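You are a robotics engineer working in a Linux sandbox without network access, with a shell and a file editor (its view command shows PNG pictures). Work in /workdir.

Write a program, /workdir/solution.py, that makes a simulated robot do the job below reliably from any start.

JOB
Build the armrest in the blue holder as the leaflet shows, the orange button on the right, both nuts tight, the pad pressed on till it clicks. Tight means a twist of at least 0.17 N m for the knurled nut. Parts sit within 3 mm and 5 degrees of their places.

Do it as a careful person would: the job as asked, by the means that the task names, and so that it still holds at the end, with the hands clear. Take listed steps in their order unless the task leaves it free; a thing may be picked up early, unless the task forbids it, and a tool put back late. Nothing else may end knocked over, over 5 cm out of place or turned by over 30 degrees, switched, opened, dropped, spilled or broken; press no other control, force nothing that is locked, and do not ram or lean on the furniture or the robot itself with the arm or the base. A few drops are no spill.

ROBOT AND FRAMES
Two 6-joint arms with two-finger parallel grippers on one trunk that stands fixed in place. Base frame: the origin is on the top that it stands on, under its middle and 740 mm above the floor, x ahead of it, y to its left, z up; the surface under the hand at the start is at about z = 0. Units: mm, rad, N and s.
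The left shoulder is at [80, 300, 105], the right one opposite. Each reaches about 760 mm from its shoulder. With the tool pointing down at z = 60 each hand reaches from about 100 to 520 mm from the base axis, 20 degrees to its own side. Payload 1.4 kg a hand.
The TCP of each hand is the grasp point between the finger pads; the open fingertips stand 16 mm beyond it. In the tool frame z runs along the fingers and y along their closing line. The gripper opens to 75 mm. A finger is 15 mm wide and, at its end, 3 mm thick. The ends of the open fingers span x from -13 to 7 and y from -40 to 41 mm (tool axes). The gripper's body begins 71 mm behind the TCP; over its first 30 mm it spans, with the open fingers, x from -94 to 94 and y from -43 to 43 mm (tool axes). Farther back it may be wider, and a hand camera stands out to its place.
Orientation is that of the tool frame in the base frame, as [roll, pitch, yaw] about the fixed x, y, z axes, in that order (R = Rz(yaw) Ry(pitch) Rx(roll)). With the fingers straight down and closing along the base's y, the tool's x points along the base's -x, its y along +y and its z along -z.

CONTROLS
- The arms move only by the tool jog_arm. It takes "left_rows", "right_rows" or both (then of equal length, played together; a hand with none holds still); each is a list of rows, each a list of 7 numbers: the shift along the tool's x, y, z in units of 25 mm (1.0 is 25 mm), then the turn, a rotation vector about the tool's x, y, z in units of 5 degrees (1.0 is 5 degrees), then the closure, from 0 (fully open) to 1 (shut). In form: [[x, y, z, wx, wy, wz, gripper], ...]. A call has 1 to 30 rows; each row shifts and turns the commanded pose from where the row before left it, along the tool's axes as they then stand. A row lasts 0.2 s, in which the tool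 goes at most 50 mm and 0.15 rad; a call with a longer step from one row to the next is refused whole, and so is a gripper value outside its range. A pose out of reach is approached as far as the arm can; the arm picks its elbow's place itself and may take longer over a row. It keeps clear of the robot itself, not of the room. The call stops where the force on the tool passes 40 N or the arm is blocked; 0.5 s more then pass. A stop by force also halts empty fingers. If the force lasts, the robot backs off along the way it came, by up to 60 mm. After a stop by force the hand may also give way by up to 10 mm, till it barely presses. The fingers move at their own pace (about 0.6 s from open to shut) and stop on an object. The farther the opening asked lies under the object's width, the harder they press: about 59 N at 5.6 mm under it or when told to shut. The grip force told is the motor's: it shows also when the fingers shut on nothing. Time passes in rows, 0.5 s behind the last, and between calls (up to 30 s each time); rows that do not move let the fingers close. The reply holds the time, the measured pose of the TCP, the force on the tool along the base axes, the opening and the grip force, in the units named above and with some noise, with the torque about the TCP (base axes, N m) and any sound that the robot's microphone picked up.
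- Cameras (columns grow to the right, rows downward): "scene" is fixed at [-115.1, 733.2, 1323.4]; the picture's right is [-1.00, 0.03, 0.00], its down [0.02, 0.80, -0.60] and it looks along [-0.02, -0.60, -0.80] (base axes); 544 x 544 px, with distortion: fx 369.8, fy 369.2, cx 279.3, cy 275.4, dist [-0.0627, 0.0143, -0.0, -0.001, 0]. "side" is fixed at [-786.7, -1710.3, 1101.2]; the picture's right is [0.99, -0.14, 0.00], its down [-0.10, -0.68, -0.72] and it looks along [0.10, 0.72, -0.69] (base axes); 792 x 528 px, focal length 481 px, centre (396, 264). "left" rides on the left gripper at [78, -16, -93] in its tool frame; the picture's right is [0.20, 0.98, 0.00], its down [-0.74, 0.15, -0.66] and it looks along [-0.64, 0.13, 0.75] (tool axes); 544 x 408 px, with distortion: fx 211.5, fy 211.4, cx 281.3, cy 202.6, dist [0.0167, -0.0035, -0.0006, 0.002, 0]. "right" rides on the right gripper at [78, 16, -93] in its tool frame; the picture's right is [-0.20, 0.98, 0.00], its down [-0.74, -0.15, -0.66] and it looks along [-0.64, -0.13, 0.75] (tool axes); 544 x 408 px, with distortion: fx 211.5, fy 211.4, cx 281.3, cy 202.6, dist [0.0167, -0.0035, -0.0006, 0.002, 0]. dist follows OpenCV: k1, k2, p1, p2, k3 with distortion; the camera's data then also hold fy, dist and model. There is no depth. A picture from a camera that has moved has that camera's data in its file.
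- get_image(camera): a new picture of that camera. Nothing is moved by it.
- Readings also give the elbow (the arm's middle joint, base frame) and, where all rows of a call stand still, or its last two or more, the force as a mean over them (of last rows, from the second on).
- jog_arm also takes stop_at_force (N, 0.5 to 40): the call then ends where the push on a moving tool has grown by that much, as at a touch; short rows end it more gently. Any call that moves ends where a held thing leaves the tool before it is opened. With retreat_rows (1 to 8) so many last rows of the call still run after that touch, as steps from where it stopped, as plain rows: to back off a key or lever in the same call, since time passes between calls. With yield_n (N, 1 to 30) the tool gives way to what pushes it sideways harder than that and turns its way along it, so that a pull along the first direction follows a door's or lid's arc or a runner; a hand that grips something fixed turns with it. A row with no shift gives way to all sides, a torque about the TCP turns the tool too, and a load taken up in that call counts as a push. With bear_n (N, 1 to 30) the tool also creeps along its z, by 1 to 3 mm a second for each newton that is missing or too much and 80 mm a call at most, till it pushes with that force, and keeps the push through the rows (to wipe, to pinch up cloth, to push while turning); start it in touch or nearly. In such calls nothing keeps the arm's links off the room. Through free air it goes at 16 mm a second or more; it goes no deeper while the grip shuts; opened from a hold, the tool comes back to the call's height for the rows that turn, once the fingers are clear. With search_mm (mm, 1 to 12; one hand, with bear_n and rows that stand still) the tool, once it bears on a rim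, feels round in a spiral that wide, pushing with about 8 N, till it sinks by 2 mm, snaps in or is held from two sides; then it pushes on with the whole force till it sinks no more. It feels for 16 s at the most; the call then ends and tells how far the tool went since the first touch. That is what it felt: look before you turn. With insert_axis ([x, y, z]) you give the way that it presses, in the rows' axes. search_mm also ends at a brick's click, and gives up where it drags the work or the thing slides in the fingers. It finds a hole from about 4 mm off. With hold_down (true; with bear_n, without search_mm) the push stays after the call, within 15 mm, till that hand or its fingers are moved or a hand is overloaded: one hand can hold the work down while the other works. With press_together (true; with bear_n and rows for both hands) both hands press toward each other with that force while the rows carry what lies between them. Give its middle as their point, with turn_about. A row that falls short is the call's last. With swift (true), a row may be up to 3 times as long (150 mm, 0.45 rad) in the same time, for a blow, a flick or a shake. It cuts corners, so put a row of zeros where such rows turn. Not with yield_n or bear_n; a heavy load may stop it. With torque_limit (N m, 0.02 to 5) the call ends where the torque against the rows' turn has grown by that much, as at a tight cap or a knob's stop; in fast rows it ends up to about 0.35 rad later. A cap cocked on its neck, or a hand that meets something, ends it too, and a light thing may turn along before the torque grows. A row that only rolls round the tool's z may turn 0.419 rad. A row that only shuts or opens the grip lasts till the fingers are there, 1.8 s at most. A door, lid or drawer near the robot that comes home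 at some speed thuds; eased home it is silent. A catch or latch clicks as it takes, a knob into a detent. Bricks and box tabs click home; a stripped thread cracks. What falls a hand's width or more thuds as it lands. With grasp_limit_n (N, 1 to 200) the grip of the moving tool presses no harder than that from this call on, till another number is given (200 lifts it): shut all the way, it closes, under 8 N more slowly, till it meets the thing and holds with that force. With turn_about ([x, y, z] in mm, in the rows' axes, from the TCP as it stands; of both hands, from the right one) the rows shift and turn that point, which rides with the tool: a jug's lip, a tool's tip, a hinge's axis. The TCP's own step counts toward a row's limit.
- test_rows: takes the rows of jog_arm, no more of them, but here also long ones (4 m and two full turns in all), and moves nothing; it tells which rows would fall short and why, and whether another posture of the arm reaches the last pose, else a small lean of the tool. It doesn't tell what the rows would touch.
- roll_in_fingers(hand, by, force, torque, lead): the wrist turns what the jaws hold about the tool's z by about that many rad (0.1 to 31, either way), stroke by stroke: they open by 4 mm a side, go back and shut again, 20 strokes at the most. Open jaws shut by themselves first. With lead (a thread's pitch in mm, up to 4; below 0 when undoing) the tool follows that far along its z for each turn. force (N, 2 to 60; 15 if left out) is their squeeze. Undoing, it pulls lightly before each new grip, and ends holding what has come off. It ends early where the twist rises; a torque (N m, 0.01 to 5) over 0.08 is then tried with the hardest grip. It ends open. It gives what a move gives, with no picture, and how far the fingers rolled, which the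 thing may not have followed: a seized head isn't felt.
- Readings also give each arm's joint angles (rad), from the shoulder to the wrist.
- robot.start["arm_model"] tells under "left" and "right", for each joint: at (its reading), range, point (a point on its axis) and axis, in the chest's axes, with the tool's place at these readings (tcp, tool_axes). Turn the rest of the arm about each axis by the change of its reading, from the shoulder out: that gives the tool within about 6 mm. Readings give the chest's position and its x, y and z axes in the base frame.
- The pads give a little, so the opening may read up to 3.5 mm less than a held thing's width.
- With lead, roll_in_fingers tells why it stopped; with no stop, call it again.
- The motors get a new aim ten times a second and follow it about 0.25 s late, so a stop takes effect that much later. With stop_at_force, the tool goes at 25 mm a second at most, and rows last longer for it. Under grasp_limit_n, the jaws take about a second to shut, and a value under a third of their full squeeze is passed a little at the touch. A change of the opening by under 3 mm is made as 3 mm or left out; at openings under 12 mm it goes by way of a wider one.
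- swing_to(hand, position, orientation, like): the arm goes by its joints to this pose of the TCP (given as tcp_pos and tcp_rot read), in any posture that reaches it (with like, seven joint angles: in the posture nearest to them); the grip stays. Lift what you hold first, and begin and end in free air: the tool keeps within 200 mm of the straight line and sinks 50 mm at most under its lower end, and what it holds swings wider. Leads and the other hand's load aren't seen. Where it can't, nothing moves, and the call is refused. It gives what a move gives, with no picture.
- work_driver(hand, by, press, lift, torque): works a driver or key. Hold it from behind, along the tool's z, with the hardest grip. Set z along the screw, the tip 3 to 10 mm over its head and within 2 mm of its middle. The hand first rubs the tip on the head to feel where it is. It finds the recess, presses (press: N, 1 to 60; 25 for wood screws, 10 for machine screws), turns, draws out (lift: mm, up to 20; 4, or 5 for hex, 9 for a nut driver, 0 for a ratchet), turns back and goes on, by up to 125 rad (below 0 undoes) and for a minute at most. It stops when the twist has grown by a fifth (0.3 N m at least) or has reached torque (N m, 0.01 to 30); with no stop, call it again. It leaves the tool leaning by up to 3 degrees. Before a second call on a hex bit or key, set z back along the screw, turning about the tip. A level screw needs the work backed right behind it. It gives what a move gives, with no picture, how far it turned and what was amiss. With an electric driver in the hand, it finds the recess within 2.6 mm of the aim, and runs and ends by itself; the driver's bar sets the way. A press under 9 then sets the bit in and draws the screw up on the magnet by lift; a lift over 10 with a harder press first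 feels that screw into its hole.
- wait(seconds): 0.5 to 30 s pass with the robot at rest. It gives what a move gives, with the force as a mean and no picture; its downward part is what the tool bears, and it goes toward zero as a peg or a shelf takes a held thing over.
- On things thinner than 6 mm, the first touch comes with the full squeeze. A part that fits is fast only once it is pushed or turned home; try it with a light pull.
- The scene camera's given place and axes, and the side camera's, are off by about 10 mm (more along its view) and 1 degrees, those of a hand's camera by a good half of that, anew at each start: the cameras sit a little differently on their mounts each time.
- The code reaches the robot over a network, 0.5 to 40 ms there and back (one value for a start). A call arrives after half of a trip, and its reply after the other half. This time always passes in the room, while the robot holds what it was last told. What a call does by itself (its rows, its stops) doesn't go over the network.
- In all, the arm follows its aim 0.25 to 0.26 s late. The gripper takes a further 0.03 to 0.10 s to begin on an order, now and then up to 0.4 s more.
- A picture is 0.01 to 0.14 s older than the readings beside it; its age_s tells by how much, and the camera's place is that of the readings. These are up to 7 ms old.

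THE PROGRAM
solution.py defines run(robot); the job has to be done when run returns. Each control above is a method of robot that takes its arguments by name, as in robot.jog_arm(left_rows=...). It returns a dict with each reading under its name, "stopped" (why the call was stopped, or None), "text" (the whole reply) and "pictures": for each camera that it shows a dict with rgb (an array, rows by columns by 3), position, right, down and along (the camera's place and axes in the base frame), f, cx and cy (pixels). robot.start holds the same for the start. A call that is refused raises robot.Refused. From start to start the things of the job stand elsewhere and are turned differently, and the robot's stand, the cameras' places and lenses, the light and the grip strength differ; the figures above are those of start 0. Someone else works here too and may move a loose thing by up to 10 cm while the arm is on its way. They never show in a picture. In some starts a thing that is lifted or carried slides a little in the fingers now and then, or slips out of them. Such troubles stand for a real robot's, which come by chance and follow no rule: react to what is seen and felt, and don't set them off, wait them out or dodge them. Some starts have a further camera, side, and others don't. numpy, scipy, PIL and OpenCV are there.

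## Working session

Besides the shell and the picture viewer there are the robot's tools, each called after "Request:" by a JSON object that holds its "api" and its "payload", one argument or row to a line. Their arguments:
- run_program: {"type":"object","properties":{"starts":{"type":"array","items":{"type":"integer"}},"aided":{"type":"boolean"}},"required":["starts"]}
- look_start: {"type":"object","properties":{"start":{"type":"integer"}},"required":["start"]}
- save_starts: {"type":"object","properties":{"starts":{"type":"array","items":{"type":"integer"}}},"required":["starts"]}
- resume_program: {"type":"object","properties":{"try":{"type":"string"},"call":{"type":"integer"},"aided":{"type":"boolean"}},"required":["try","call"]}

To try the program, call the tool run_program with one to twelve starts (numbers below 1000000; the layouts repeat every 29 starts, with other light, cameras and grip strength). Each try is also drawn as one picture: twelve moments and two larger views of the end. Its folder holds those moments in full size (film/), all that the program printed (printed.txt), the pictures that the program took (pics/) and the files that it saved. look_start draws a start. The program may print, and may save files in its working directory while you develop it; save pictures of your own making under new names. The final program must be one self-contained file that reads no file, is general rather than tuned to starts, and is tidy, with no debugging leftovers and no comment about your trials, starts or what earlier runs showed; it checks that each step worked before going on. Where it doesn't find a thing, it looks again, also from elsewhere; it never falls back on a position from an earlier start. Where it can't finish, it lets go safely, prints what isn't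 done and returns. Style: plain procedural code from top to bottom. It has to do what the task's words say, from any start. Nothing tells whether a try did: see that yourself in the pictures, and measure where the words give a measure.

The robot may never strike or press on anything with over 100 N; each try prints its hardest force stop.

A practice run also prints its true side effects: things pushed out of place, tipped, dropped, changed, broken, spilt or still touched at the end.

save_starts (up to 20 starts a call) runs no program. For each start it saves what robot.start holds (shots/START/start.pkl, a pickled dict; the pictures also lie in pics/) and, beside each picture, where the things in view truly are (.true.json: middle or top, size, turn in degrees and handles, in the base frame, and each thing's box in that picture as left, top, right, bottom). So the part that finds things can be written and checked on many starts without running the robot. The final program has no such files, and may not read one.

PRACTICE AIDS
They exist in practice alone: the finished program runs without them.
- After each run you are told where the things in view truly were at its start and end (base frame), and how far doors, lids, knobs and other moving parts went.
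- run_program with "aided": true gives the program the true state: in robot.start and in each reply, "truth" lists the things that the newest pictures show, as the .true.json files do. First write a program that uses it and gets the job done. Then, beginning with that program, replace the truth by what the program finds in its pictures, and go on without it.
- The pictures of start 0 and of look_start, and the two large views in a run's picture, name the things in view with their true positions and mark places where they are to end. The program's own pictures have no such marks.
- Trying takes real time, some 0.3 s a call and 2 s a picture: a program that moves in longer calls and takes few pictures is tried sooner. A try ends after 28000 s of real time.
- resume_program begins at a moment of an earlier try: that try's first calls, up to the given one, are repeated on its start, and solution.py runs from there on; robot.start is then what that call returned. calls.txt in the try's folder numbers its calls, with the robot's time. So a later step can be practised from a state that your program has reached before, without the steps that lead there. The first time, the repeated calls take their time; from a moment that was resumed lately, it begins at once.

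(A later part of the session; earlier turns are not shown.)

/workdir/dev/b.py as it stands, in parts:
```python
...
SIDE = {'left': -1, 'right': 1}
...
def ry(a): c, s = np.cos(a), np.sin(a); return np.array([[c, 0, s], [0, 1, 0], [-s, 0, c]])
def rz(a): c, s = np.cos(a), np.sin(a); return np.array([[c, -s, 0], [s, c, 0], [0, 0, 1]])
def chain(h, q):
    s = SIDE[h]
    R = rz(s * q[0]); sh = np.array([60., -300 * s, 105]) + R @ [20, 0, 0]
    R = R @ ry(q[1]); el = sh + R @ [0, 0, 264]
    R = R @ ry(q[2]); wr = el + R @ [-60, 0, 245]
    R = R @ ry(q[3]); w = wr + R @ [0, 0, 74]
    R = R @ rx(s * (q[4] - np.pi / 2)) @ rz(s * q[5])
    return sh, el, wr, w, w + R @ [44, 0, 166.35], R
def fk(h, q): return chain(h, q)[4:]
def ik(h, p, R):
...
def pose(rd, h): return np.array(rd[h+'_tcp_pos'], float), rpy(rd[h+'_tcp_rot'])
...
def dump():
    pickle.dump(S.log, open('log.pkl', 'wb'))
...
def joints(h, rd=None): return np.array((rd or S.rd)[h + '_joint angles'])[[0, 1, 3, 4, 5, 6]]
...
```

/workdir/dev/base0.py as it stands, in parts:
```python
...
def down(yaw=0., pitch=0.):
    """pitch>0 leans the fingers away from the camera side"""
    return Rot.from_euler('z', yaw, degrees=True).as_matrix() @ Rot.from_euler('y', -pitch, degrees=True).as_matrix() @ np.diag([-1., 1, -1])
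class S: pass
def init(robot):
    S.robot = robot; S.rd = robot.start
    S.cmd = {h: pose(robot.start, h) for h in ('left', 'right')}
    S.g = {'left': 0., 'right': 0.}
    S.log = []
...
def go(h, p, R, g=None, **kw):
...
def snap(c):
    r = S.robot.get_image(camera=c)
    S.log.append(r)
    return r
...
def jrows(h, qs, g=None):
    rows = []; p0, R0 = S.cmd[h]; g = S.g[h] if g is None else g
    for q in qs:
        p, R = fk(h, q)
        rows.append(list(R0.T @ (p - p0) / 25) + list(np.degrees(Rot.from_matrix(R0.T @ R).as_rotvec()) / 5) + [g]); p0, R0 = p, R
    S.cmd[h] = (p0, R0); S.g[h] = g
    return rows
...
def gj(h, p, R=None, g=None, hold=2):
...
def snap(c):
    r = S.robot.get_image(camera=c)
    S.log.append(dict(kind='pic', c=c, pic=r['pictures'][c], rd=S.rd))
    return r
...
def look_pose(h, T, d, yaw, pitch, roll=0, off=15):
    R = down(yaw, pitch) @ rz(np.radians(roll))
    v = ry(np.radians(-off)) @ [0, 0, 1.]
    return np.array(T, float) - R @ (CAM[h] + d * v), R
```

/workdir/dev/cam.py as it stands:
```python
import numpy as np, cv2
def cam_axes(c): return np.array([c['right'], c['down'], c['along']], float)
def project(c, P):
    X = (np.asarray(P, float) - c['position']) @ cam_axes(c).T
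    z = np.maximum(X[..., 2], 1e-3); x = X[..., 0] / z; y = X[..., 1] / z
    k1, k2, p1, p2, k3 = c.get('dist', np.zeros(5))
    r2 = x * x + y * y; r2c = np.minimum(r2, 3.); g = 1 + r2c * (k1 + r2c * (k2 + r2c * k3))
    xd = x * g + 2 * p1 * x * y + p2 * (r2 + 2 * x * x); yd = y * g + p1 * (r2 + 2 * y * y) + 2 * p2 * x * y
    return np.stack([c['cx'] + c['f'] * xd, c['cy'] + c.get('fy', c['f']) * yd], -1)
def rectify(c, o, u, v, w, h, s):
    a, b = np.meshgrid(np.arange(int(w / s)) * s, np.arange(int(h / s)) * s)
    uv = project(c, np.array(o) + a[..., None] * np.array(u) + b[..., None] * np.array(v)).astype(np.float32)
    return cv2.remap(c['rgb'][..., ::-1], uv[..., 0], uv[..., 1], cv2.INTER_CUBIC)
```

View /workdir/view/a.png

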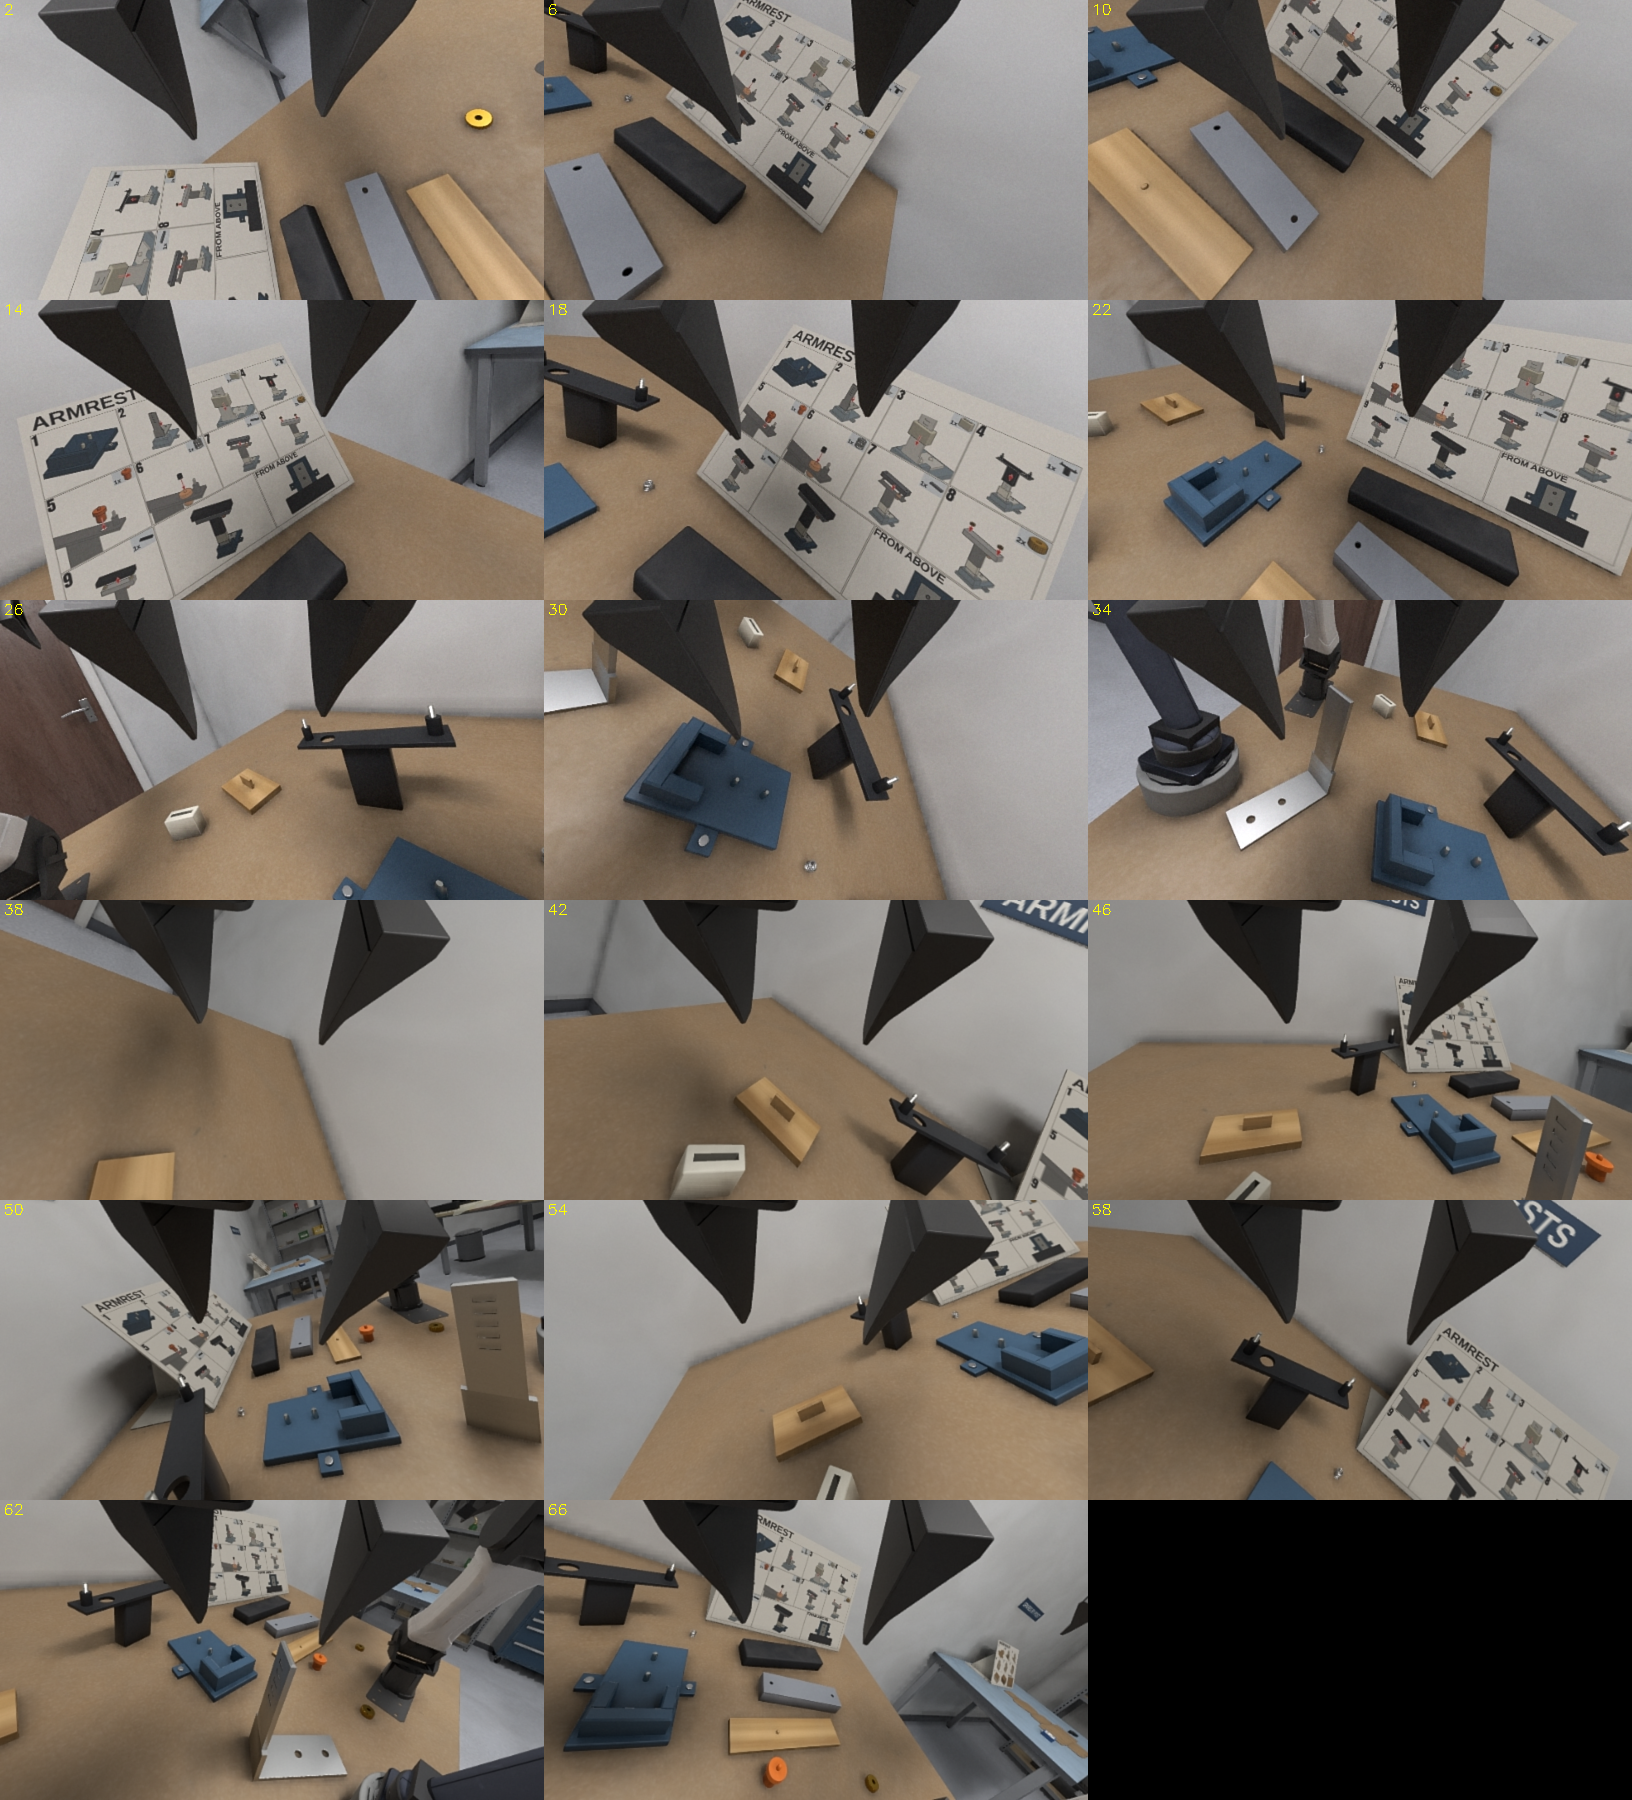

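```bash
cd /workdir/dev; cat > sfm.py <<'E'
import pickle,sys,cv2,numpy as np,itertools
from b import *
from cam import *
import scipy.sparse as sp, scipy.sparse.linalg as spl
np.set_printoptions(precision=2,suppress=True,linewidth=170)
run=sys.argv[1]
L=[x for x in pickle.load(open(f'../runs/{run}/log.pkl','rb')) if x['kind']=='pic']
def K(c): return np.array([[c['f'],0,c['cx']],[0,c['fy'],c['cy']],[0,0,1]])
mask={}
for h in SIDE:
    st=np.array([cv2.cvtColor(x['pic']['rgb'],cv2.COLOR_RGB2GRAY) for x in L if x['c']==h])
    m=(np.percentile(st,75,axis=0)<(np.median(st[:,:100])*.72)).astype(np.uint8)
    m[:120]=0
    mask[h]=(1-cv2.dilate(m,np.ones((13,13),np.uint8)))*255
cv2.imwrite('../view/mask.png',np.hstack(list(mask.values())))
sift=cv2.SIFT_create(1500,contrastThreshold=.02)
F=[]
for x in L:
    g=cv2.cvtColor(x['pic']['rgb'],cv2.COLOR_RGB2GRAY)
    k,d=sift.detectAndCompute(g,mask[x['c']])
    d=np.sqrt(d/d.sum(1,keepdims=True))
    uv=np.array([q.pt for q in k])-.25
    n=cv2.undistortPoints(uv[:,None],K(x['pic']),x['pic']['dist'])[:,0]
    F.append((n,d))
Rs=np.array([Rot.from_matrix(cam_axes(x['pic']).T).as_matrix() for x in L]); Cs=np.array([x['pic']['position'] for x in L])
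bf=cv2.BFMatcher()
par={}
def find(a):
    while par.setdefault(a,a)!=a: a=par[a]
    return a
for i,j in itertools.combinations(range(len(L)),2):
    m=[a for a,b in bf.knnMatch(F[i][1],F[j][1],k=2) if a.distance<.75*b.distance]
    if len(m)<10: continue
    a=np.array([q.queryIdx for q in m]);b=np.array([q.trainIdx for q in m])
    E,inl=cv2.findEssentialMat(F[i][0][a],F[j][0][b],np.eye(3),cv2.RANSAC,.999,1/211.)
    if inl is None or inl.sum()<10: continue
    for p,q in zip(a[inl[:,0]>0],b[inl[:,0]>0]): par[find((i,p))]=find((j,q))
tr={}
for k in list(par): tr.setdefault(find(k),[]).append(k)
obs=[];X=[]
for t in tr.values():
    if len(t)<3 or len({i for i,_ in t})<len(t): continue
    A=np.zeros((3,3));b=np.zeros(3)
    for i,p in t:
        d=Rs[i]@np.r_[F[i][0][p],1];d/=np.linalg.norm(d);M=np.eye(3)-np.outer(d,d);A+=M;b+=M@Cs[i]
    x=np.linalg.solve(A+1e-9*np.eye(3),b)
    ok=True
    for i,p in t:
        y=Rs[i].T@(x-Cs[i])
        if y[2]<60 or np.linalg.norm(y[:2]/y[2]-F[i][0][p])>.3: ok=False
    if ok:
        obs+=[(i,len(X),*F[i][0][p]) for i,p in t];X.append(x)
obs=np.array(obs);X=np.array(X);ci=obs[:,0].astype(int);pi=obs[:,1].astype(int);uv=obs[:,2:]
print(len(X),len(obs),np.bincount(ci,minlength=len(L)))
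def skew(v):
    z=np.zeros(len(v));return np.stack([z,-v[:,2],v[:,1],v[:,2],z,-v[:,0],-v[:,1],v[:,0],z],1).reshape(-1,3,3)
R=Rs.copy();C=Cs.copy();n=len(L)
for it,sg in enumerate([20]*5+[8]*5+[3]*8+[1]*12+[.6]*15):
    Y=np.einsum('nji,nj->ni',R[ci],X[pi]-C[ci]);z=np.maximum(Y[:,2],20)
    r=(Y[:,:2]/z[:,None]-uv)*211
    w=1/np.sqrt(1+(r**2).sum(1)/sg**2)/min(sg,3)*2
    Jp=np.zeros((len(Y),2,3));Jp[:,0,0]=Jp[:,1,1]=211/z;Jp[:,:,2]=-211*Y[:,:2]/z[:,None]**2
    JX=Jp@R[ci].transpose(0,2,1);J=np.concatenate([-JX,JX@skew(X[pi]-C[ci]),JX],2)*w[:,None,None]
    cols=np.concatenate([ci[:,None]*6+np.arange(6),n*6+pi[:,None]*3+np.arange(3)],1)
    A=sp.csr_matrix((J.ravel(),(np.repeat(np.arange(2*len(Y)),9),np.repeat(cols,2,0).ravel())),(2*len(Y),n*6+3*len(X)))
    pw=np.r_[np.tile([1/30.]*3+[1/.15]*3,n),np.ones(3*len(X))/300]**2
    pr=np.r_[np.c_[C-Cs,Rot.from_matrix(R@Rs.transpose(0,2,1)).as_rotvec()].ravel(),np.zeros(3*len(X))]
    d=-spl.spsolve((A.T@A+sp.diags(pw)).tocsc(),A.T@(r*w[:,None]).ravel()+pw*pr)
    dc=d[:6*n].reshape(-1,6);C+=dc[:,:3];R=Rot.from_rotvec(dc[:,3:]).as_matrix()@R;X+=d[6*n:].reshape(-1,3)
e=np.linalg.norm(r,axis=1);print('med',np.median(e),(e<1).mean())
cnt=np.bincount(ci[e<1],minlength=n)
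for i in range(n):
    if cnt[i]>15:
        T=pose(L[i]['rd'],L[i]['c'])[1]
        print(i,L[i]['c'],cnt[i],joints(L[i]['c'],L[i]['rd']),'dC',C[i]-Cs[i],'dR',np.degrees(Rot.from_matrix(R[i]@Rs[i].T).as_rotvec()),'tool',np.degrees(T.T@Rot.from_matrix(R[i]@Rs[i].T).as_rotvec()))
pickle.dump(dict(R=R,C=C,X=X,ci=ci[e<1],pi=pi[e<1],uv=uv[e<1],cnt=cnt),open(f'sfm_{run}.pkl','wb'))
E
time python3 sfm.py 006_start0
```

```text
720 3931 [ 27  55  70  48  60  77  83  78  88  88  50  80 106  83 111  69  69  72 116  94 112  74 112  28  82  67  19  22  27  72  20  47  71  21  18  44  37   8   0   0   3   0
  31   0   0   8  60  27   8  31  74 108  56   6  46  71  86  90  85  45  79  47  72  85  39  90  88  74  47  70]
med 0.2704672103669347 0.8712795726278301
0 right 22 [-0.58 -0.47  1.97  0.94  1.57  1.14] dC [ 1.07 -0.59 -2.05] dR [1.78 1.6  0.53] tool [1.76 1.7  0.  ]
1 right 49 [-0.5  -0.71  1.83  1.3   1.67  1.01] dC [-3.72  2.41 -5.76] dR [1.37 0.35 0.37] tool [0.31 1.4  0.31]
2 right 58 [-0.63 -0.61  1.86  1.18  1.25  1.07] dC [-1.72  0.78 -1.62] dR [1.62 0.85 0.52] tool [0.87 1.56 0.65]
3 right 45 [-0.57 -0.74  1.95  1.21  1.66 -1.1 ] dC [ 4.95 13.71 -8.32] dR [ 1.97  0.39 -0.17] tool [-1.76 -0.2   0.95]
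4 right 55 [-0.58 -0.25  1.63  1.39  1.4  -1.14] dC [ 4.16  7.48 -0.67] dR [ 2.32  0.89 -0.06] tool [-2.27 -0.43  0.91]
5 right 69 [-0.32 -0.28  1.47  1.39  1.48 -1.02] dC [ 2.46  8.11 -1.91] dR [ 1.79  1.7  -0.03] tool [-2.3   0.28  0.85]
6 right 76 [-0.3  -0.13  1.48  1.22  1.56 -1.1 ] dC [ 3.27  4.1  -2.94] dR [2.11 1.79 0.13] tool [-2.67 -0.1   0.73]
7 right 63 [-0.3  -0.18  1.56  1.21  1.47  0.41] dC [ 1.29 -2.87  0.13] dR [1.45 1.55 0.04] tool [-0.    2.03  0.65]
8 right 82 [-0.29 -0.15  1.52  1.2   1.34 -0.94] dC [2.52 4.04 0.55] dR [ 1.67  2.03 -0.08] tool [-2.27  0.65  1.15]
9 right 82 [-0.15 -0.18  1.53  1.25  1.37  0.03] dC [ 3.47 -0.89  0.34] dR [1.29 1.85 0.01] tool [-0.82  1.9   0.9 ]
10 right 42 [ 0.16 -0.03  1.54  1.42  1.91 -0.66] dC [5.51 0.76 0.31] dR [ 1.11  2.87 -0.7 ] tool [-2.82  1.41  0.06]
11 right 71 [ 0.   -0.21  1.68  1.07  1.68 -0.01] dC [ 1.97 -3.74 -2.68] dR [0.92 1.97 0.9 ] tool [-1.29  1.92 -0.43]
12 right 91 [ 0.2  -0.35  1.88  0.89  1.45 -0.26] dC [ 3.56 -2.57  0.83] dR [0.15 2.98 0.27] tool [-1.43  2.56  0.63]
13 right 76 [ 0.03 -0.84  1.99  1.45  1.31 -0.79] dC [ 1.9   4.55 -0.17] dR [0.92 1.77 0.45] tool [-1.93  0.39  0.57]
14 right 99 [-0.01 -0.14  1.48  1.16  1.66  0.32] dC [ 0.76 -1.94 -1.08] dR [0.84 2.16 0.72] tool [-0.36  2.39 -0.28]
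15 right 61 [ 0.37 -0.45  1.84  1.44  1.86 -0.5 ] dC [4.76 1.57 1.05] dR [ 0.37  3.1  -0.34] tool [-2.51  1.89 -0.04]
16 right 57 [ 0.28 -0.67  1.96  1.28  1.27  0.77] dC [ 4.09 -1.79 -0.49] dR [-0.34  2.61  0.25] tool [1.39 2.11 0.78]
17 right 65 [ 0.26  0.11  1.33  1.45  1.26 -0.43] dC [4.49 0.89 0.71] dR [ 0.51  2.82 -0.26] tool [-1.96  1.62  1.33]
18 right 110 [ 0.34  0.08  1.32  1.16  1.82 -0.5 ] dC [ 5.96 -2.78 -0.94] dR [0.14 3.41 0.34] tool [-2.61  2.18 -0.4 ]
19 right 85 [ 0.45 -0.01  1.59  1.08  1.76 -0.63] dC [ 6.2  -2.46 -1.68] dR [-0.32  3.46  0.04] tool [-2.84  2.01 -0.11]
20 right 100 [ 0.77 -0.14  1.71  0.97  2.03 -0.28] dC [ 7.27 -4.06 -1.86] dR [-1.59  3.27  0.59] tool [-2.1   2.68 -1.41]
21 right 60 [ 0.6  -0.64  1.89  1.35  1.72  0.19] dC [ 3.62 -4.46  1.05] dR [-0.85  2.76  0.7 ] tool [-0.56  2.85 -0.57]
22 right 99 [ 0.59 -0.2   1.57  1.35  1.72 -0.21] dC [ 5.08 -2.41  0.41] dR [-0.52  3.2   0.06] tool [-1.85  2.67  0.05]
23 right 24 [0.78 0.05 1.29 1.34 1.55 0.92] dC [ 8.1  -8.05 -4.08] dR [-1.8   2.74  0.03] tool [2.2  2.41 0.32]
24 right 70 [ 0.76 -0.65  1.96  1.19  1.61 -0.18] dC [ 3.26 -2.32  0.89] dR [-1.25  3.    0.82] tool [-1.93  2.73 -0.07]
25 right 64 [ 0.97 -0.08  1.51  1.1   1.73  0.69] dC [ 7.79 -8.09 -5.13] dR [-2.33  2.62  0.49] tool [ 1.4   3.22 -0.48]
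27 right 17 [ 0.94 -0.15  1.44  1.28  1.83 -1.15] dC [ 9.46  3.66 -3.36] dR [-2.54  3.92  0.32] tool [-4.64  0.36 -0.54]
28 right 21 [ 1.01 -0.26  1.84  0.9   1.56 -1.18] dC [ 5.    0.78 -4.17] dR [-3.32  3.17  0.31] tool [-4.51  0.84  0.39]
29 right 61 [ 1.06 -0.43  1.64  1.27  1.89 -0.62] dC [ 5.12  0.62 -2.58] dR [-2.55  2.77  0.64] tool [-3.08  2.06 -0.93]
30 right 19 [ 1.11  0.06  1.6   0.98  2.03 -0.93] dC [10.03 -0.21 -5.  ] dR [-3.1   3.43  0.21] tool [-4.27  1.17 -1.33]
31 right 39 [ 1.16 -0.06  1.42  1.19  1.67  0.43] dC [11.25 -5.94 -2.63] dR [-2.98  2.49  0.28] tool [0.62 3.85 0.  ]
32 right 62 [ 1.28 -0.64  1.75  1.43  1.96  0.82] dC [ 5.85 -8.29 -0.93] dR [-2.56  1.8   0.51] tool [ 1.29  2.72 -0.99]
33 right 17 [ 1.34 -0.07  1.53  1.26  1.69 -0.69] dC [ 8.13  0.11 -0.37] dR [-3.86  2.96 -0.07] tool [-4.26  2.32  0.35]
35 left 34 [-0.43 -0.02  1.46  1.14  1.09 -0.87] dC [-1.04 12.81  9.66] dR [ 1.28 -1.55 -1.42] tool [-0.6  -0.91  2.21]
36 left 32 [-0.46 -0.07  1.58  0.99  1.29 -0.96] dC [1.94 2.21 1.78] dR [ 0.84 -1.81 -1.5 ] tool [-0.76 -1.69  1.67]
42 left 28 [-0.36 -0.76  2.05  1.25  1.23  0.19] dC [-4.43  8.56  1.11] dR [ 1.34 -2.92 -1.34] tool [ 1.04 -2.45  2.25]
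46 left 54 [-0.01 -0.86  1.99  1.38  1.23 -0.36] dC [-1.77  6.13  2.21] dR [ 0.1  -3.65 -1.3 ] tool [-0.41 -3.11  2.27]
47 left 21 [-0.04 -0.35  1.9   0.84  1.57 -0.38] dC [-1.13  0.06  2.37] dR [ 0.   -2.21 -1.49] tool [ 0.18 -2.44  1.04]
49 left 30 [0.1  0.36 1.03 1.45 1.18 0.67] dC [-11.13  -4.89   2.21] dR [ 0.63 -2.82  0.12] tool [ 0.83 -2.5   1.18]
50 left 60 [ 0.45 -0.25  1.8   1.01  1.18 -1.19] dC [-5.54 -1.91  9.18] dR [-0.76 -2.58 -0.83] tool [-1.91 -0.86  1.88]
51 left 92 [ 0.49 -0.25  1.55  1.24  1.15 -0.1 ] dC [-0.77  1.44  3.21] dR [-0.96 -3.27 -0.85] tool [-0.36 -2.57  2.38]
52 left 45 [ 0.47 -0.02  1.62  1.37  1.14  1.03] dC [-5.05  4.47 -0.94] dR [-1.32 -3.36 -1.6 ] tool [ 2.19 -1.36  2.99]
54 left 39 [ 0.49 -0.62  1.98  1.31  1.95 -0.12] dC [-1.02 -2.67  2.69] dR [-1.11 -2.16 -1.39] tool [ 0.29 -2.77  0.26]
55 left 66 [ 0.69 -0.38  1.79  1.11  1.42  0.43] dC [-2.18  1.6   2.66] dR [-1.24 -2.96 -1.02] tool [ 1.05 -2.64  1.8 ]
56 left 77 [ 0.74 -0.09  1.49  1.04  1.87  0.55] dC [-4.58 -0.57  5.6 ] dR [-1.   -2.22 -1.39] tool [ 1.67 -2.11  0.8 ]
57 left 86 [0.64 0.16 1.33 1.02 1.46 0.67] dC [-3.84  0.58  2.99] dR [-0.94 -2.81 -1.55] tool [ 1.72 -1.96  2.09]
58 left 80 [ 0.56 -0.2   1.6   1.01  1.57  0.82] dC [-5.27  3.17  4.55] dR [-1.03 -2.72 -1.63] tool [ 2.53 -1.47  1.59]
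59 left 20 [ 0.81 -0.25  1.7   1.15  1.93 -0.93] dC [ -6.71 -10.63 -21.43] dR [-2.96 -3.29 -1.27] tool [-3.47 -3.02 -0.37]
60 left 67 [ 1.1  -0.67  1.69  1.43  1.44 -0.11] dC [-6.55 -2.81  4.32] dR [-3.61 -2.56 -0.82] tool [-0.43 -4.19  1.6 ]
61 left 44 [ 1.15  0.38  1.08  1.2   1.1  -1.  ] dC [-8.86 -8.87  5.74] dR [-2.2  -2.42 -1.28] tool [-1.88 -0.55  2.91]
62 left 61 [ 0.92 -0.47  1.79  1.37  1.41  0.04] dC [-4.08 -4.67  2.68] dR [-2.28 -2.45 -1.5 ] tool [ 0.26 -3.    2.09]
63 left 72 [ 0.94 -0.17  1.61  1.2   1.74  0.07] dC [-6.35 -5.33  4.87] dR [-1.59 -2.2  -1.54] tool [ 0.21 -2.83  1.28]
64 left 31 [ 1.02 -0.64  1.93  1.41  1.54  0.88] dC [-3.81 -0.89  5.16] dR [-2.58 -2.27 -1.14] tool [ 2.55 -2.18  1.37]
65 left 81 [ 1.17  0.17  1.11  1.21  1.58 -1.07] dC [-12.79  -6.58   7.01] dR [-1.77 -2.04 -1.11] tool [-2.27 -0.92  1.59]
66 left 80 [1.16 0.05 1.24 1.21 1.57 0.75] dC [-6.34 -2.66  4.88] dR [-1.95 -2.28 -1.14] tool [ 1.57 -2.21  1.72]
67 left 63 [1.24 0.27 1.03 1.2  1.93 0.92] dC [-8.57 -1.33  3.23] dR [-1.78 -2.09 -1.46] tool [ 2.17 -1.97  1.04]
68 left 41 [ 1.28  0.03  1.35  1.04  1.42 -1.  ] dC [-12.7   -6.56   6.46] dR [-2.04 -2.28 -0.8 ] tool [-2.34 -0.68  2.03]
69 left 55 [ 1.33  0.29  1.35  0.92  1.93 -1.07] dC [-15.89  -7.89   4.  ] dR [-1.57 -1.61 -1.14] tool [-2.24 -0.8   0.84]
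real	1m6.188s
user	1m9.970s
sys	0m1.198s
```

```bash
cd /workdir/dev; python3 sfm.py 006_start29 > /dev/null; cat > fitk.py <<'E'
import pickle,sys,numpy as np
from b import *
from cam import *
import scipy.sparse as sp, scipy.sparse.linalg as spl
np.set_printoptions(precision=2,suppress=True,linewidth=170)
run=sys.argv[1]
LL=pickle.load(open(f'../runs/{run}/log.pkl','rb'))
L=[];prev={};dirs={}
for x in LL:
    if x['kind']=='move':
        h=x['h'];dirs[h]=np.sign(x['q']-prev.get(h,x['q']));prev[h]=x['q']
    else: x['dir']=dirs[x['c']];x['qc']=prev[x['c']];L.append(x)
D=pickle.load(open(f'sfm_{run}.pkl','rb'))
def frames(h,q):
    s=SIDE[h];sh,el,wr,w,p,R=chain(h,q);Rb=rz(s*q[0]);y=Rb[:,1]
    return [np.array([60.,-300*s,105]),sh,el,wr,w,w],[np.array([0,0,s*1.]),y,y,y,s*(Rb@ry(q[1]+q[2]+q[3]))[:,0],s*R[:,2]],p,R
def grav(h,q):
    P,A,p,R=frames(h,q)
    ms=[(1,1.47,(P[1]+P[2])/2),(2,.98,(P[2]+P[3])/2),(3,.47,(P[3]+P[4])/2),(4,.4,P[4]+R[:,2]*0),(5,.7,P[4]+R[:,2]*80)]
    return np.array([sum(np.cross(c-P[j],[0,0,-9.81e-3*m])@A[j] for k,m,c in ms if k>=j) for j in range(6)])
for x in L:
    h=x['c'];x['q']=ik(h,*pose(x['rd'],h));x['g']=grav(h,x['q'])
    p,R=pose(x['rd'],h);x['Rc']=R.T@cam_axes(x['pic']).T;x['pc']=R.T@(x['pic']['position']-p)
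mount={h:(np.mean([x['pc'] for x in L if x['c']==h],0),Rot.from_matrix([x['Rc'] for x in L if x['c']==h]).mean().as_matrix()) for h in SIDE}
for x in L:
    h=x['c'];R=Rot.from_matrix(cam_axes(x['pic']).T).as_matrix()@mount[h][1].T;x['q']=ik(h,x['pic']['position']-R@mount[h][0],R)
NP=36
def campose(x,th):
    h=x['c'];t=th[NP*(h=='right'):][:NP]
    q=x['q']+t[:6]+t[12:18]*x['g']+t[18:24]*x['dir']+t[24:30]*(x['q']-[0,0,1.5,1.2,1.57,0])+t[30:36]*np.tanh(x['g']/.1)
    p,R=fk(h,q)
    return p+R@(mount[h][0]+t[6:9]),R@Rot.from_rotvec(t[9:12]).as_matrix()@mount[h][1]
def skew(v):
    z=np.zeros(len(v));return np.stack([z,-v[:,2],v[:,1],v[:,2],z,-v[:,0],-v[:,1],v[:,0],z],1).reshape(-1,3,3)
ci,pi,uv=D['ci'],D['pi'],D['uv']
def fit(sig,free=0):
    X=D['X'].copy();th=np.zeros(2*NP);n=len(L);dv=np.zeros((n,6))
    for it,sg in enumerate([30,10,5,2,1,1,1,.6,.6,.6,.6,.6]):
        PR=[campose(x,th) for x in L];C=np.array([a for a,b in PR]);R=np.array([b for a,b in PR])
        G=np.zeros((n,6,2*NP))
        for i,x in enumerate(L):
            for k in range(NP):
                if sig[k]==0: continue
                kk=k+NP*(x['c']=='right');t=th.copy();t[kk]+=1e-5;c,r=campose(x,t);M=r@R[i].T
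                G[i,:,kk]=np.r_[c-C[i],M[2,1],M[0,2],M[1,0]]/1e-5
        C=C+dv[:,:3];R=Rot.from_rotvec(dv[:,3:]).as_matrix()@R
        Y=np.einsum('nji,nj->ni',R[ci],X[pi]-C[ci]);z=np.maximum(Y[:,2],20)
        r=(Y[:,:2]/z[:,None]-uv)*211
        w=1/np.sqrt(1+(r**2).sum(1)/sg**2)/min(sg,3)*2
        Jp=np.zeros((len(Y),2,3));Jp[:,0,0]=Jp[:,1,1]=211/z;Jp[:,:,2]=-211*Y[:,:2]/z[:,None]**2
        JX=Jp@R[ci].transpose(0,2,1);J=np.concatenate([-JX,JX@skew(X[pi]-C[ci]),JX],2)*w[:,None,None]
        cols=np.concatenate([ci[:,None]*6+np.arange(6),n*6+pi[:,None]*3+np.arange(3)],1)
        A=sp.csr_matrix((J.ravel(),(np.repeat(np.arange(2*len(Y)),9),np.repeat(cols,2,0).ravel())),(2*len(Y),n*6+3*len(X)))
        A=sp.hstack([A,A[:,:6*n]@sp.csr_matrix(G.reshape(6*n,-1))])
        pw=np.r_[np.tile([1/(free+1e-4)]*3+[300/(free+1e-4)]*3,n),np.ones(3*len(X))/300,np.tile(1/(sig+1e-9),2)]**2
        pr=np.r_[dv.ravel(),np.zeros(3*len(X)),th]
        d=-spl.spsolve((A.T@A+sp.diags(pw)).tocsc(),A.T@(r*w[:,None]).ravel()+pw*pr)
        dv+=d[:6*n].reshape(-1,6);X+=d[6*n:-2*NP].reshape(-1,3);th+=d[-2*NP:]
    e=np.linalg.norm(r,axis=1);print('med',np.median(e),(e<1).mean(),'dv',dv.std(0)*[1,1,1,57,57,57])
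    for t in th.reshape(2,-1): print('   off',t[:6]*57.3,'mount',t[6:9],t[9:12]*57.3,'\n     g',t[12:18]*57.3,'dir',t[18:24]*57.3,'gain',t[24:30]*100,'play',t[30:]*57.3)
    return th,X,C,R
b=[.05]*6+[4]*3+[.012]*3
fit(np.array(b+[0]*24))
fit(np.array(b+[.01]*6+[0]*18))
fit(np.array(b+[.01]*6+[.01]*6+[0]*12))
fit(np.array(b+[.01]*6+[.01]*6+[.03]*6+[.01]*6))
th,X,C,R=fit(np.array(b+[.01]*6+[.01]*6+[0]*12),.5)
pickle.dump((th,X,C,R),open(f'fit_{run}.pkl','wb'))
E
python3 fitk.py 006_start0; python3 fitk.py 006_start29
```

```text
med 0.6362721910773281 0.6429197080291971 dv [0. 0. 0. 0. 0. 0.]
   off [ 2.12  2.14 -1.79 -1.9   0.58 -1.2 ] mount [ 0.58 -0.69 -9.24] [ 0.15 -0.47  0.11] 
     g [0. 0. 0. 0. 0. 0.] dir [0. 0. 0. 0. 0. 0.] gain [0. 0. 0. 0. 0. 0.] play [0. 0. 0. 0. 0. 0.]
   off [-3.12  0.98  0.94  1.38 -2.16 -0.51] mount [ 0.27 -2.58 -0.89] [-0.32 -0.63  0.13] 
     g [0. 0. 0. 0. 0. 0.] dir [0. 0. 0. 0. 0. 0.] gain [0. 0. 0. 0. 0. 0.] play [0. 0. 0. 0. 0. 0.]
med 0.5984283555622363 0.656058394160584 dv [0. 0. 0. 0. 0. 0.]
   off [ 1.96  0.87 -3.89 -0.99  0.54 -1.13] mount [-1.51 -1.08 -3.76] [ 0.08 -0.25  0.15] 
     g [-0.    0.06  0.39  0.06  1.12 -0.  ] dir [0. 0. 0. 0. 0. 0.] gain [0. 0. 0. 0. 0. 0.] play [0. 0. 0. 0. 0. 0.]
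   off [-2.74  0.08 -1.24  2.31 -2.14 -0.49] mount [-2.49 -2.89  6.72] [-0.34 -0.33  0.13] 
     g [-0.    0.06  0.27  0.54  2.08 -0.  ] dir [0. 0. 0. 0. 0. 0.] gain [0. 0. 0. 0. 0. 0.] play [0. 0. 0. 0. 0. 0.]
med 0.3785147705495748 0.8487591240875912 dv [0. 0. 0. 0. 0. 0.]
   off [ 2.07  1.45 -5.4  -0.26  0.53 -1.15] mount [-4.27 -0.38 -6.58] [ 0.15 -0.03  0.13] 
     g [ 0.    0.03  0.46 -0.15  0.59  0.  ] dir [-0.16 -0.02  0.   -0.06 -0.16 -0.12] gain [0. 0. 0. 0. 0. 0.] play [0. 0. 0. 0. 0. 0.]
   off [-2.81  0.37 -2.09  2.93 -2.15 -0.42] mount [-4.51 -2.58  2.33] [-0.26 -0.18  0.1 ] 
     g [0.   0.05 0.3  0.16 1.47 0.  ] dir [-0.19 -0.04 -0.03 -0.03 -0.1  -0.1 ] gain [0. 0. 0. 0. 0. 0.] play [0. 0. 0. 0. 0. 0.]
med 0.33077682590740365 0.8835036496350365 dv [0. 0. 0. 0. 0. 0.]
   off [ 2.    2.16 -5.03 -1.69  0.54 -1.21] mount [-4.64 -0.12 -7.16] [ 0.21 -0.05  0.12] 
     g [ 0.   -0.26  0.64 -0.39  0.57  0.  ] dir [-0.18  0.01  0.02 -0.06 -0.15 -0.03] gain [ 0.28  3.4  -0.94 -0.47  1.16 -0.17] play [ 0.    0.11 -0.2   1.09  0.25  0.  ]
   off [-2.65  1.3  -3.65  2.47 -2.18 -0.37] mount [-4.29 -2.07  2.64] [-0.17 -0.28  0.07] 
     g [ 0.   -0.25  0.75  0.55 -0.22  0.  ] dir [-0.19 -0.05 -0.03 -0.03 -0.1  -0.06] gain [ 0.33  4.59  0.05  1.87 -0.01 -0.06] play [ 0.    0.07 -0.15 -0.    0.25  0.  ]
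med 0.22869209630185933 0.9827737226277372 dv [0.31 0.32 0.31 0.11 0.09 0.08]
   off [ 2.1   0.38 -3.85 -1.26  0.46 -1.12] mount [-5.64 -0.26 -6.55] [ 0.11 -0.    0.13] 
     g [-0.    0.08  0.49 -0.22  0.7  -0.  ] dir [-0.17 -0.07 -0.03 -0.09 -0.1  -0.02] gain [0. 0. 0. 0. 0. 0.] play [0. 0. 0. 0. 0. 0.]
   off [-2.52 -0.18 -0.58  2.39 -2.05 -0.32] mount [-4.53 -2.17  2.51] [-0.22 -0.29  0.08] 
     g [-0.    0.09  0.19  0.22  1.12 -0.  ] dir [-0.17 -0.06 -0.04 -0.04 -0.11 -0.06] gain [0. 0. 0. 0. 0. 0.] play [0. 0. 0. 0. 0. 0.]
med 0.6467528697601066 0.6309973045822103 dv [0. 0. 0. 0. 0. 0.]
   off [ 1.97  1.98 -1.56 -2.06  0.5  -1.19] mount [2.61 5.42 3.26] [ 0.13  0.23 -0.29] 
     g [0. 0. 0. 0. 0. 0.] dir [0. 0. 0. 0. 0. 0.] gain [0. 0. 0. 0. 0. 0.] play [0. 0. 0. 0. 0. 0.]
   off [-3.29  0.87  0.83  1.47 -2.24 -0.22] mount [ 4.32 -0.81 -5.4 ] [-0.55 -0.4   0.07] 
     g [0. 0. 0. 0. 0. 0.] dir [0. 0. 0. 0. 0. 0.] gain [0. 0. 0. 0. 0. 0.] play [0. 0. 0. 0. 0. 0.]
med 0.6084752433964393 0.6487870619946091 dv [0. 0. 0. 0. 0. 0.]
   off [ 1.76  0.26 -3.86 -1.    0.45 -1.04] mount [-0.6   5.36  7.18] [ 0.03  0.62 -0.27] 
     g [-0.    0.08  0.5  -0.18  1.32 -0.  ] dir [0. 0. 0. 0. 0. 0.] gain [0. 0. 0. 0. 0. 0.] play [0. 0. 0. 0. 0. 0.]
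   off [-2.67  0.45 -0.87  2.25 -2.18 -0.18] mount [ 3.12 -1.06  0.7 ] [-0.61 -0.26  0.08] 
     g [-0.    0.03  0.19  0.43  1.93 -0.  ] dir [0. 0. 0. 0. 0. 0.] gain [0. 0. 0. 0. 0. 0.] play [0. 0. 0. 0. 0. 0.]
med 0.4130534940984316 0.8215633423180593 dv [0. 0. 0. 0. 0. 0.]
   off [ 1.87  1.2  -4.79 -0.55  0.5  -1.05] mount [-2.11  5.19  5.65] [ 0.05  0.66 -0.25] 
     g [ 0.    0.04  0.43 -0.14  0.21  0.  ] dir [-0.16  0.02  0.02 -0.06 -0.18 -0.15] gain [0. 0. 0. 0. 0. 0.] play [0. 0. 0. 0. 0. 0.]
   off [-2.87  0.66 -2.68  3.13 -2.21 -0.19] mount [ 0.2  -1.36 -1.59] [-0.61 -0.02  0.08] 
     g [-0.    0.02  0.34  0.17  1.56 -0.  ] dir [-0.19 -0.05 -0.04 -0.02 -0.1  -0.08] gain [0. 0. 0. 0. 0. 0.] play [0. 0. 0. 0. 0. 0.]
med 0.3537310425057278 0.8714285714285714 dv [0. 0. 0. 0. 0. 0.]
   off [ 1.52 -0.8  -1.41 -3.17  0.5  -1.1 ] mount [-2.04  5.69  4.02] [ 0.13  0.57 -0.28] 
     g [-0.    0.06  0.34 -0.48  2.03 -0.  ] dir [-0.19  0.03  0.02 -0.05 -0.18 -0.09] gain [ 0.59 -1.24 -1.4  -0.43  3.6  -0.19] play [-0.    0.25 -0.06  1.41  0.44 -0.  ]
   off [-2.39  0.3  -3.06  2.55 -2.23 -0.13] mount [ 0.66 -0.78 -1.79] [-0.49 -0.13  0.05] 
     g [ 0.   -0.06  0.62  0.56  0.65  0.  ] dir [-0.18 -0.05 -0.04 -0.03 -0.11 -0.05] gain [ 0.36  1.57  0.03  1.85  0.96 -0.09] play [ 0.    0.18 -0.12 -0.15  0.28  0.  ]
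med 0.24221317094817482 0.9830188679245283 dv [0.4  0.35 0.33 0.11 0.09 0.09]
   off [ 2.   -0.07 -3.14 -1.47  0.45 -0.99] mount [-3.23  5.3   6.05] [-0.01  0.69 -0.25] 
     g [ 0.    0.08  0.48 -0.31  0.18  0.  ] dir [-0.13 -0.07 -0.03 -0.1  -0.13 -0.06] gain [0. 0. 0. 0. 0. 0.] play [0. 0. 0. 0. 0. 0.]
   off [-2.53 -0.32 -0.73  2.43 -2.11 -0.11] mount [-0.18 -1.06 -1.94] [-0.58 -0.08  0.06] 
     g [-0.    0.09  0.22  0.27  1.3  -0.  ] dir [-0.17 -0.06 -0.05 -0.03 -0.1  -0.07] gain [0. 0. 0. 0. 0. 0.] play [0. 0. 0. 0. 0. 0.]
```

```bash
cd /workdir; cat dev/kin.py dev/base0.py > solution.py; cat >> solution.py <<'E'
def run(robot):
    init(robot)
    go('right', [380, -293, 210], down(0,30))
    go('left', [380, 293, 210], down(0,30))
    gj('right', [330,-200,380], down(0,90))
    gj('left', [330,250,380], down(0,90))
    for h in SIDE:
        q=ik(h,[330,-300*SIDE[h],450],down(0,90))
        gj(h,q)
        for g in (0,.2,.4,.6,.8,1,0):
            gj(h,q,g=g,hold=5); snap(h); print(h,g,S.rd[h+'_width'],S.rd[h+'_gripper_force'])
    for yaw,pt in ((0,60),(45,75)):
      for roll in (-110,-90,-60,-30,0,30,60,90,110):
        R=down(yaw,pt)@rz(np.radians(roll)); c=np.array([400,-130,350.])
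        gj('right', c+R@[44,0,50], R)
        if roll==-110: gj('left', *look_pose('left',c,270,-70,90,off=12))
        snap('left')
    gj('left', [330,300,380], down(0,90))
    # joint response
    h='right'; q=ik(h,[285,-76,240],down(45,25)); gj(h,q)
    for j in range(6):
        out=[]
        for d in list(range(4,48,4))+list(range(40,-48,-4))+list(range(-40,1,4)):
            qq=q.copy(); qq[j]+=d/1000
            S.rd=robot.jog_arm(right_rows=jrows(h,[qq]))
            out.append((d,(ik(h,*pose(S.rd,h))-q)*1000,S.rd['right_ft_force'],S.rd['right_ft_torque'],S.rd['t']))
        S.log.append(dict(kind='sweep',j=j,out=out,q=q))
    dump()
E
```

```text
(no output)
```

Request:
{"api": "run_program", "payload": {
  "starts": [0]
}}

```text
start 0: the program ran to its end; ended at 281 s after 338 calls; force stops 0; side effects: none; picture: runs/007_start0/film.png
truly, at the start (base frame, mm): arm bracket middle [119.0, 5.0, 83.0], turned 143.0 degrees; guide sleeve middle [244.0, 309.0, 20.0], turned -43.0 degrees; arm column middle [459.0, 91.0, 68.0], turned 111.0 degrees; height button middle [197.0, -182.0, 19.0], turned 134.0 degrees; button spring middle [463.0, -51.0, 6.0], turned -73.0 degrees; head cover middle [330.0, -275.0, 13.0], turned -97.0 degrees; knurled nut middle [79.0, -160.0, 6.0], turned -83.0 degrees; knurled nut middle [168.0, -373.0, 6.0], turned 104.0 degrees; arm pad middle [432.0, -257.0, 16.0], turned -85.0 degrees; column stand middle [366.0, 300.0, 16.0], turned -90.0 degrees; fittings board middle [256.0, -230.0, 6.0], turned -90.0 degrees; leaflet middle [612.0, -284.0, 133.0], turned -92.0 degrees
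truly, at the end (base frame, mm): arm bracket middle [119.0, 5.0, 83.0], turned 143.0 degrees; guide sleeve middle [244.0, 309.0, 20.0], turned -43.0 degrees; arm column middle [459.0, 91.0, 68.0], turned 111.0 degrees; height button middle [197.0, -182.0, 19.0], turned 134.0 degrees; button spring middle [463.0, -51.0, 6.0], turned -73.0 degrees; head cover middle [330.0, -275.0, 13.0], turned -97.0 degrees; knurled nut middle [79.0, -160.0, 6.0], turned -83.0 degrees; knurled nut middle [168.0, -373.0, 6.0], turned 104.0 degrees; arm pad middle [432.0, -257.0, 16.0], turned -85.0 degrees; fittings board middle [256.0, -230.0, 6.0], turned -90.0 degrees; column stand middle [366.0, 300.0, 16.0], turned -90.0 degrees; leaflet middle [612.0, -284.0, 133.0], turned -92.0 degrees
right go [ 380. -293.  210.] err [-5.2 -0.6  1. ] [0.4 1.3 0.2] None [2.7, -2.0, 5.0] [] 1.6
left go [380. 293. 210.] err [-3.3 -1.1  2.2] [-0.6  0.8 -0.4] None [3.2, 1.4, 4.5] [] 3.1
left 0 75.1 0.0
left 0.2 60.0 0.1
left 0.4 44.9 0.0
left 0.6 29.9 0.1
left 0.8 15.1 0.1
left 1 0.0 44.8
left 0 74.8 0.2
right 0 75.1 0.0
right 0.2 60.0 0.1
right 0.4 44.9 0.1
right 0.6 29.9 0.1
right 0.8 15.1 0.1
right 1 0.0 45.1
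right 0 74.5 0.1
UNREACH [450.82571334 -88.65352469 338.03271784] [ 0.61779779 -0.09501384  1.57010894  0.71195574  2.09628729  2.26124617]
```

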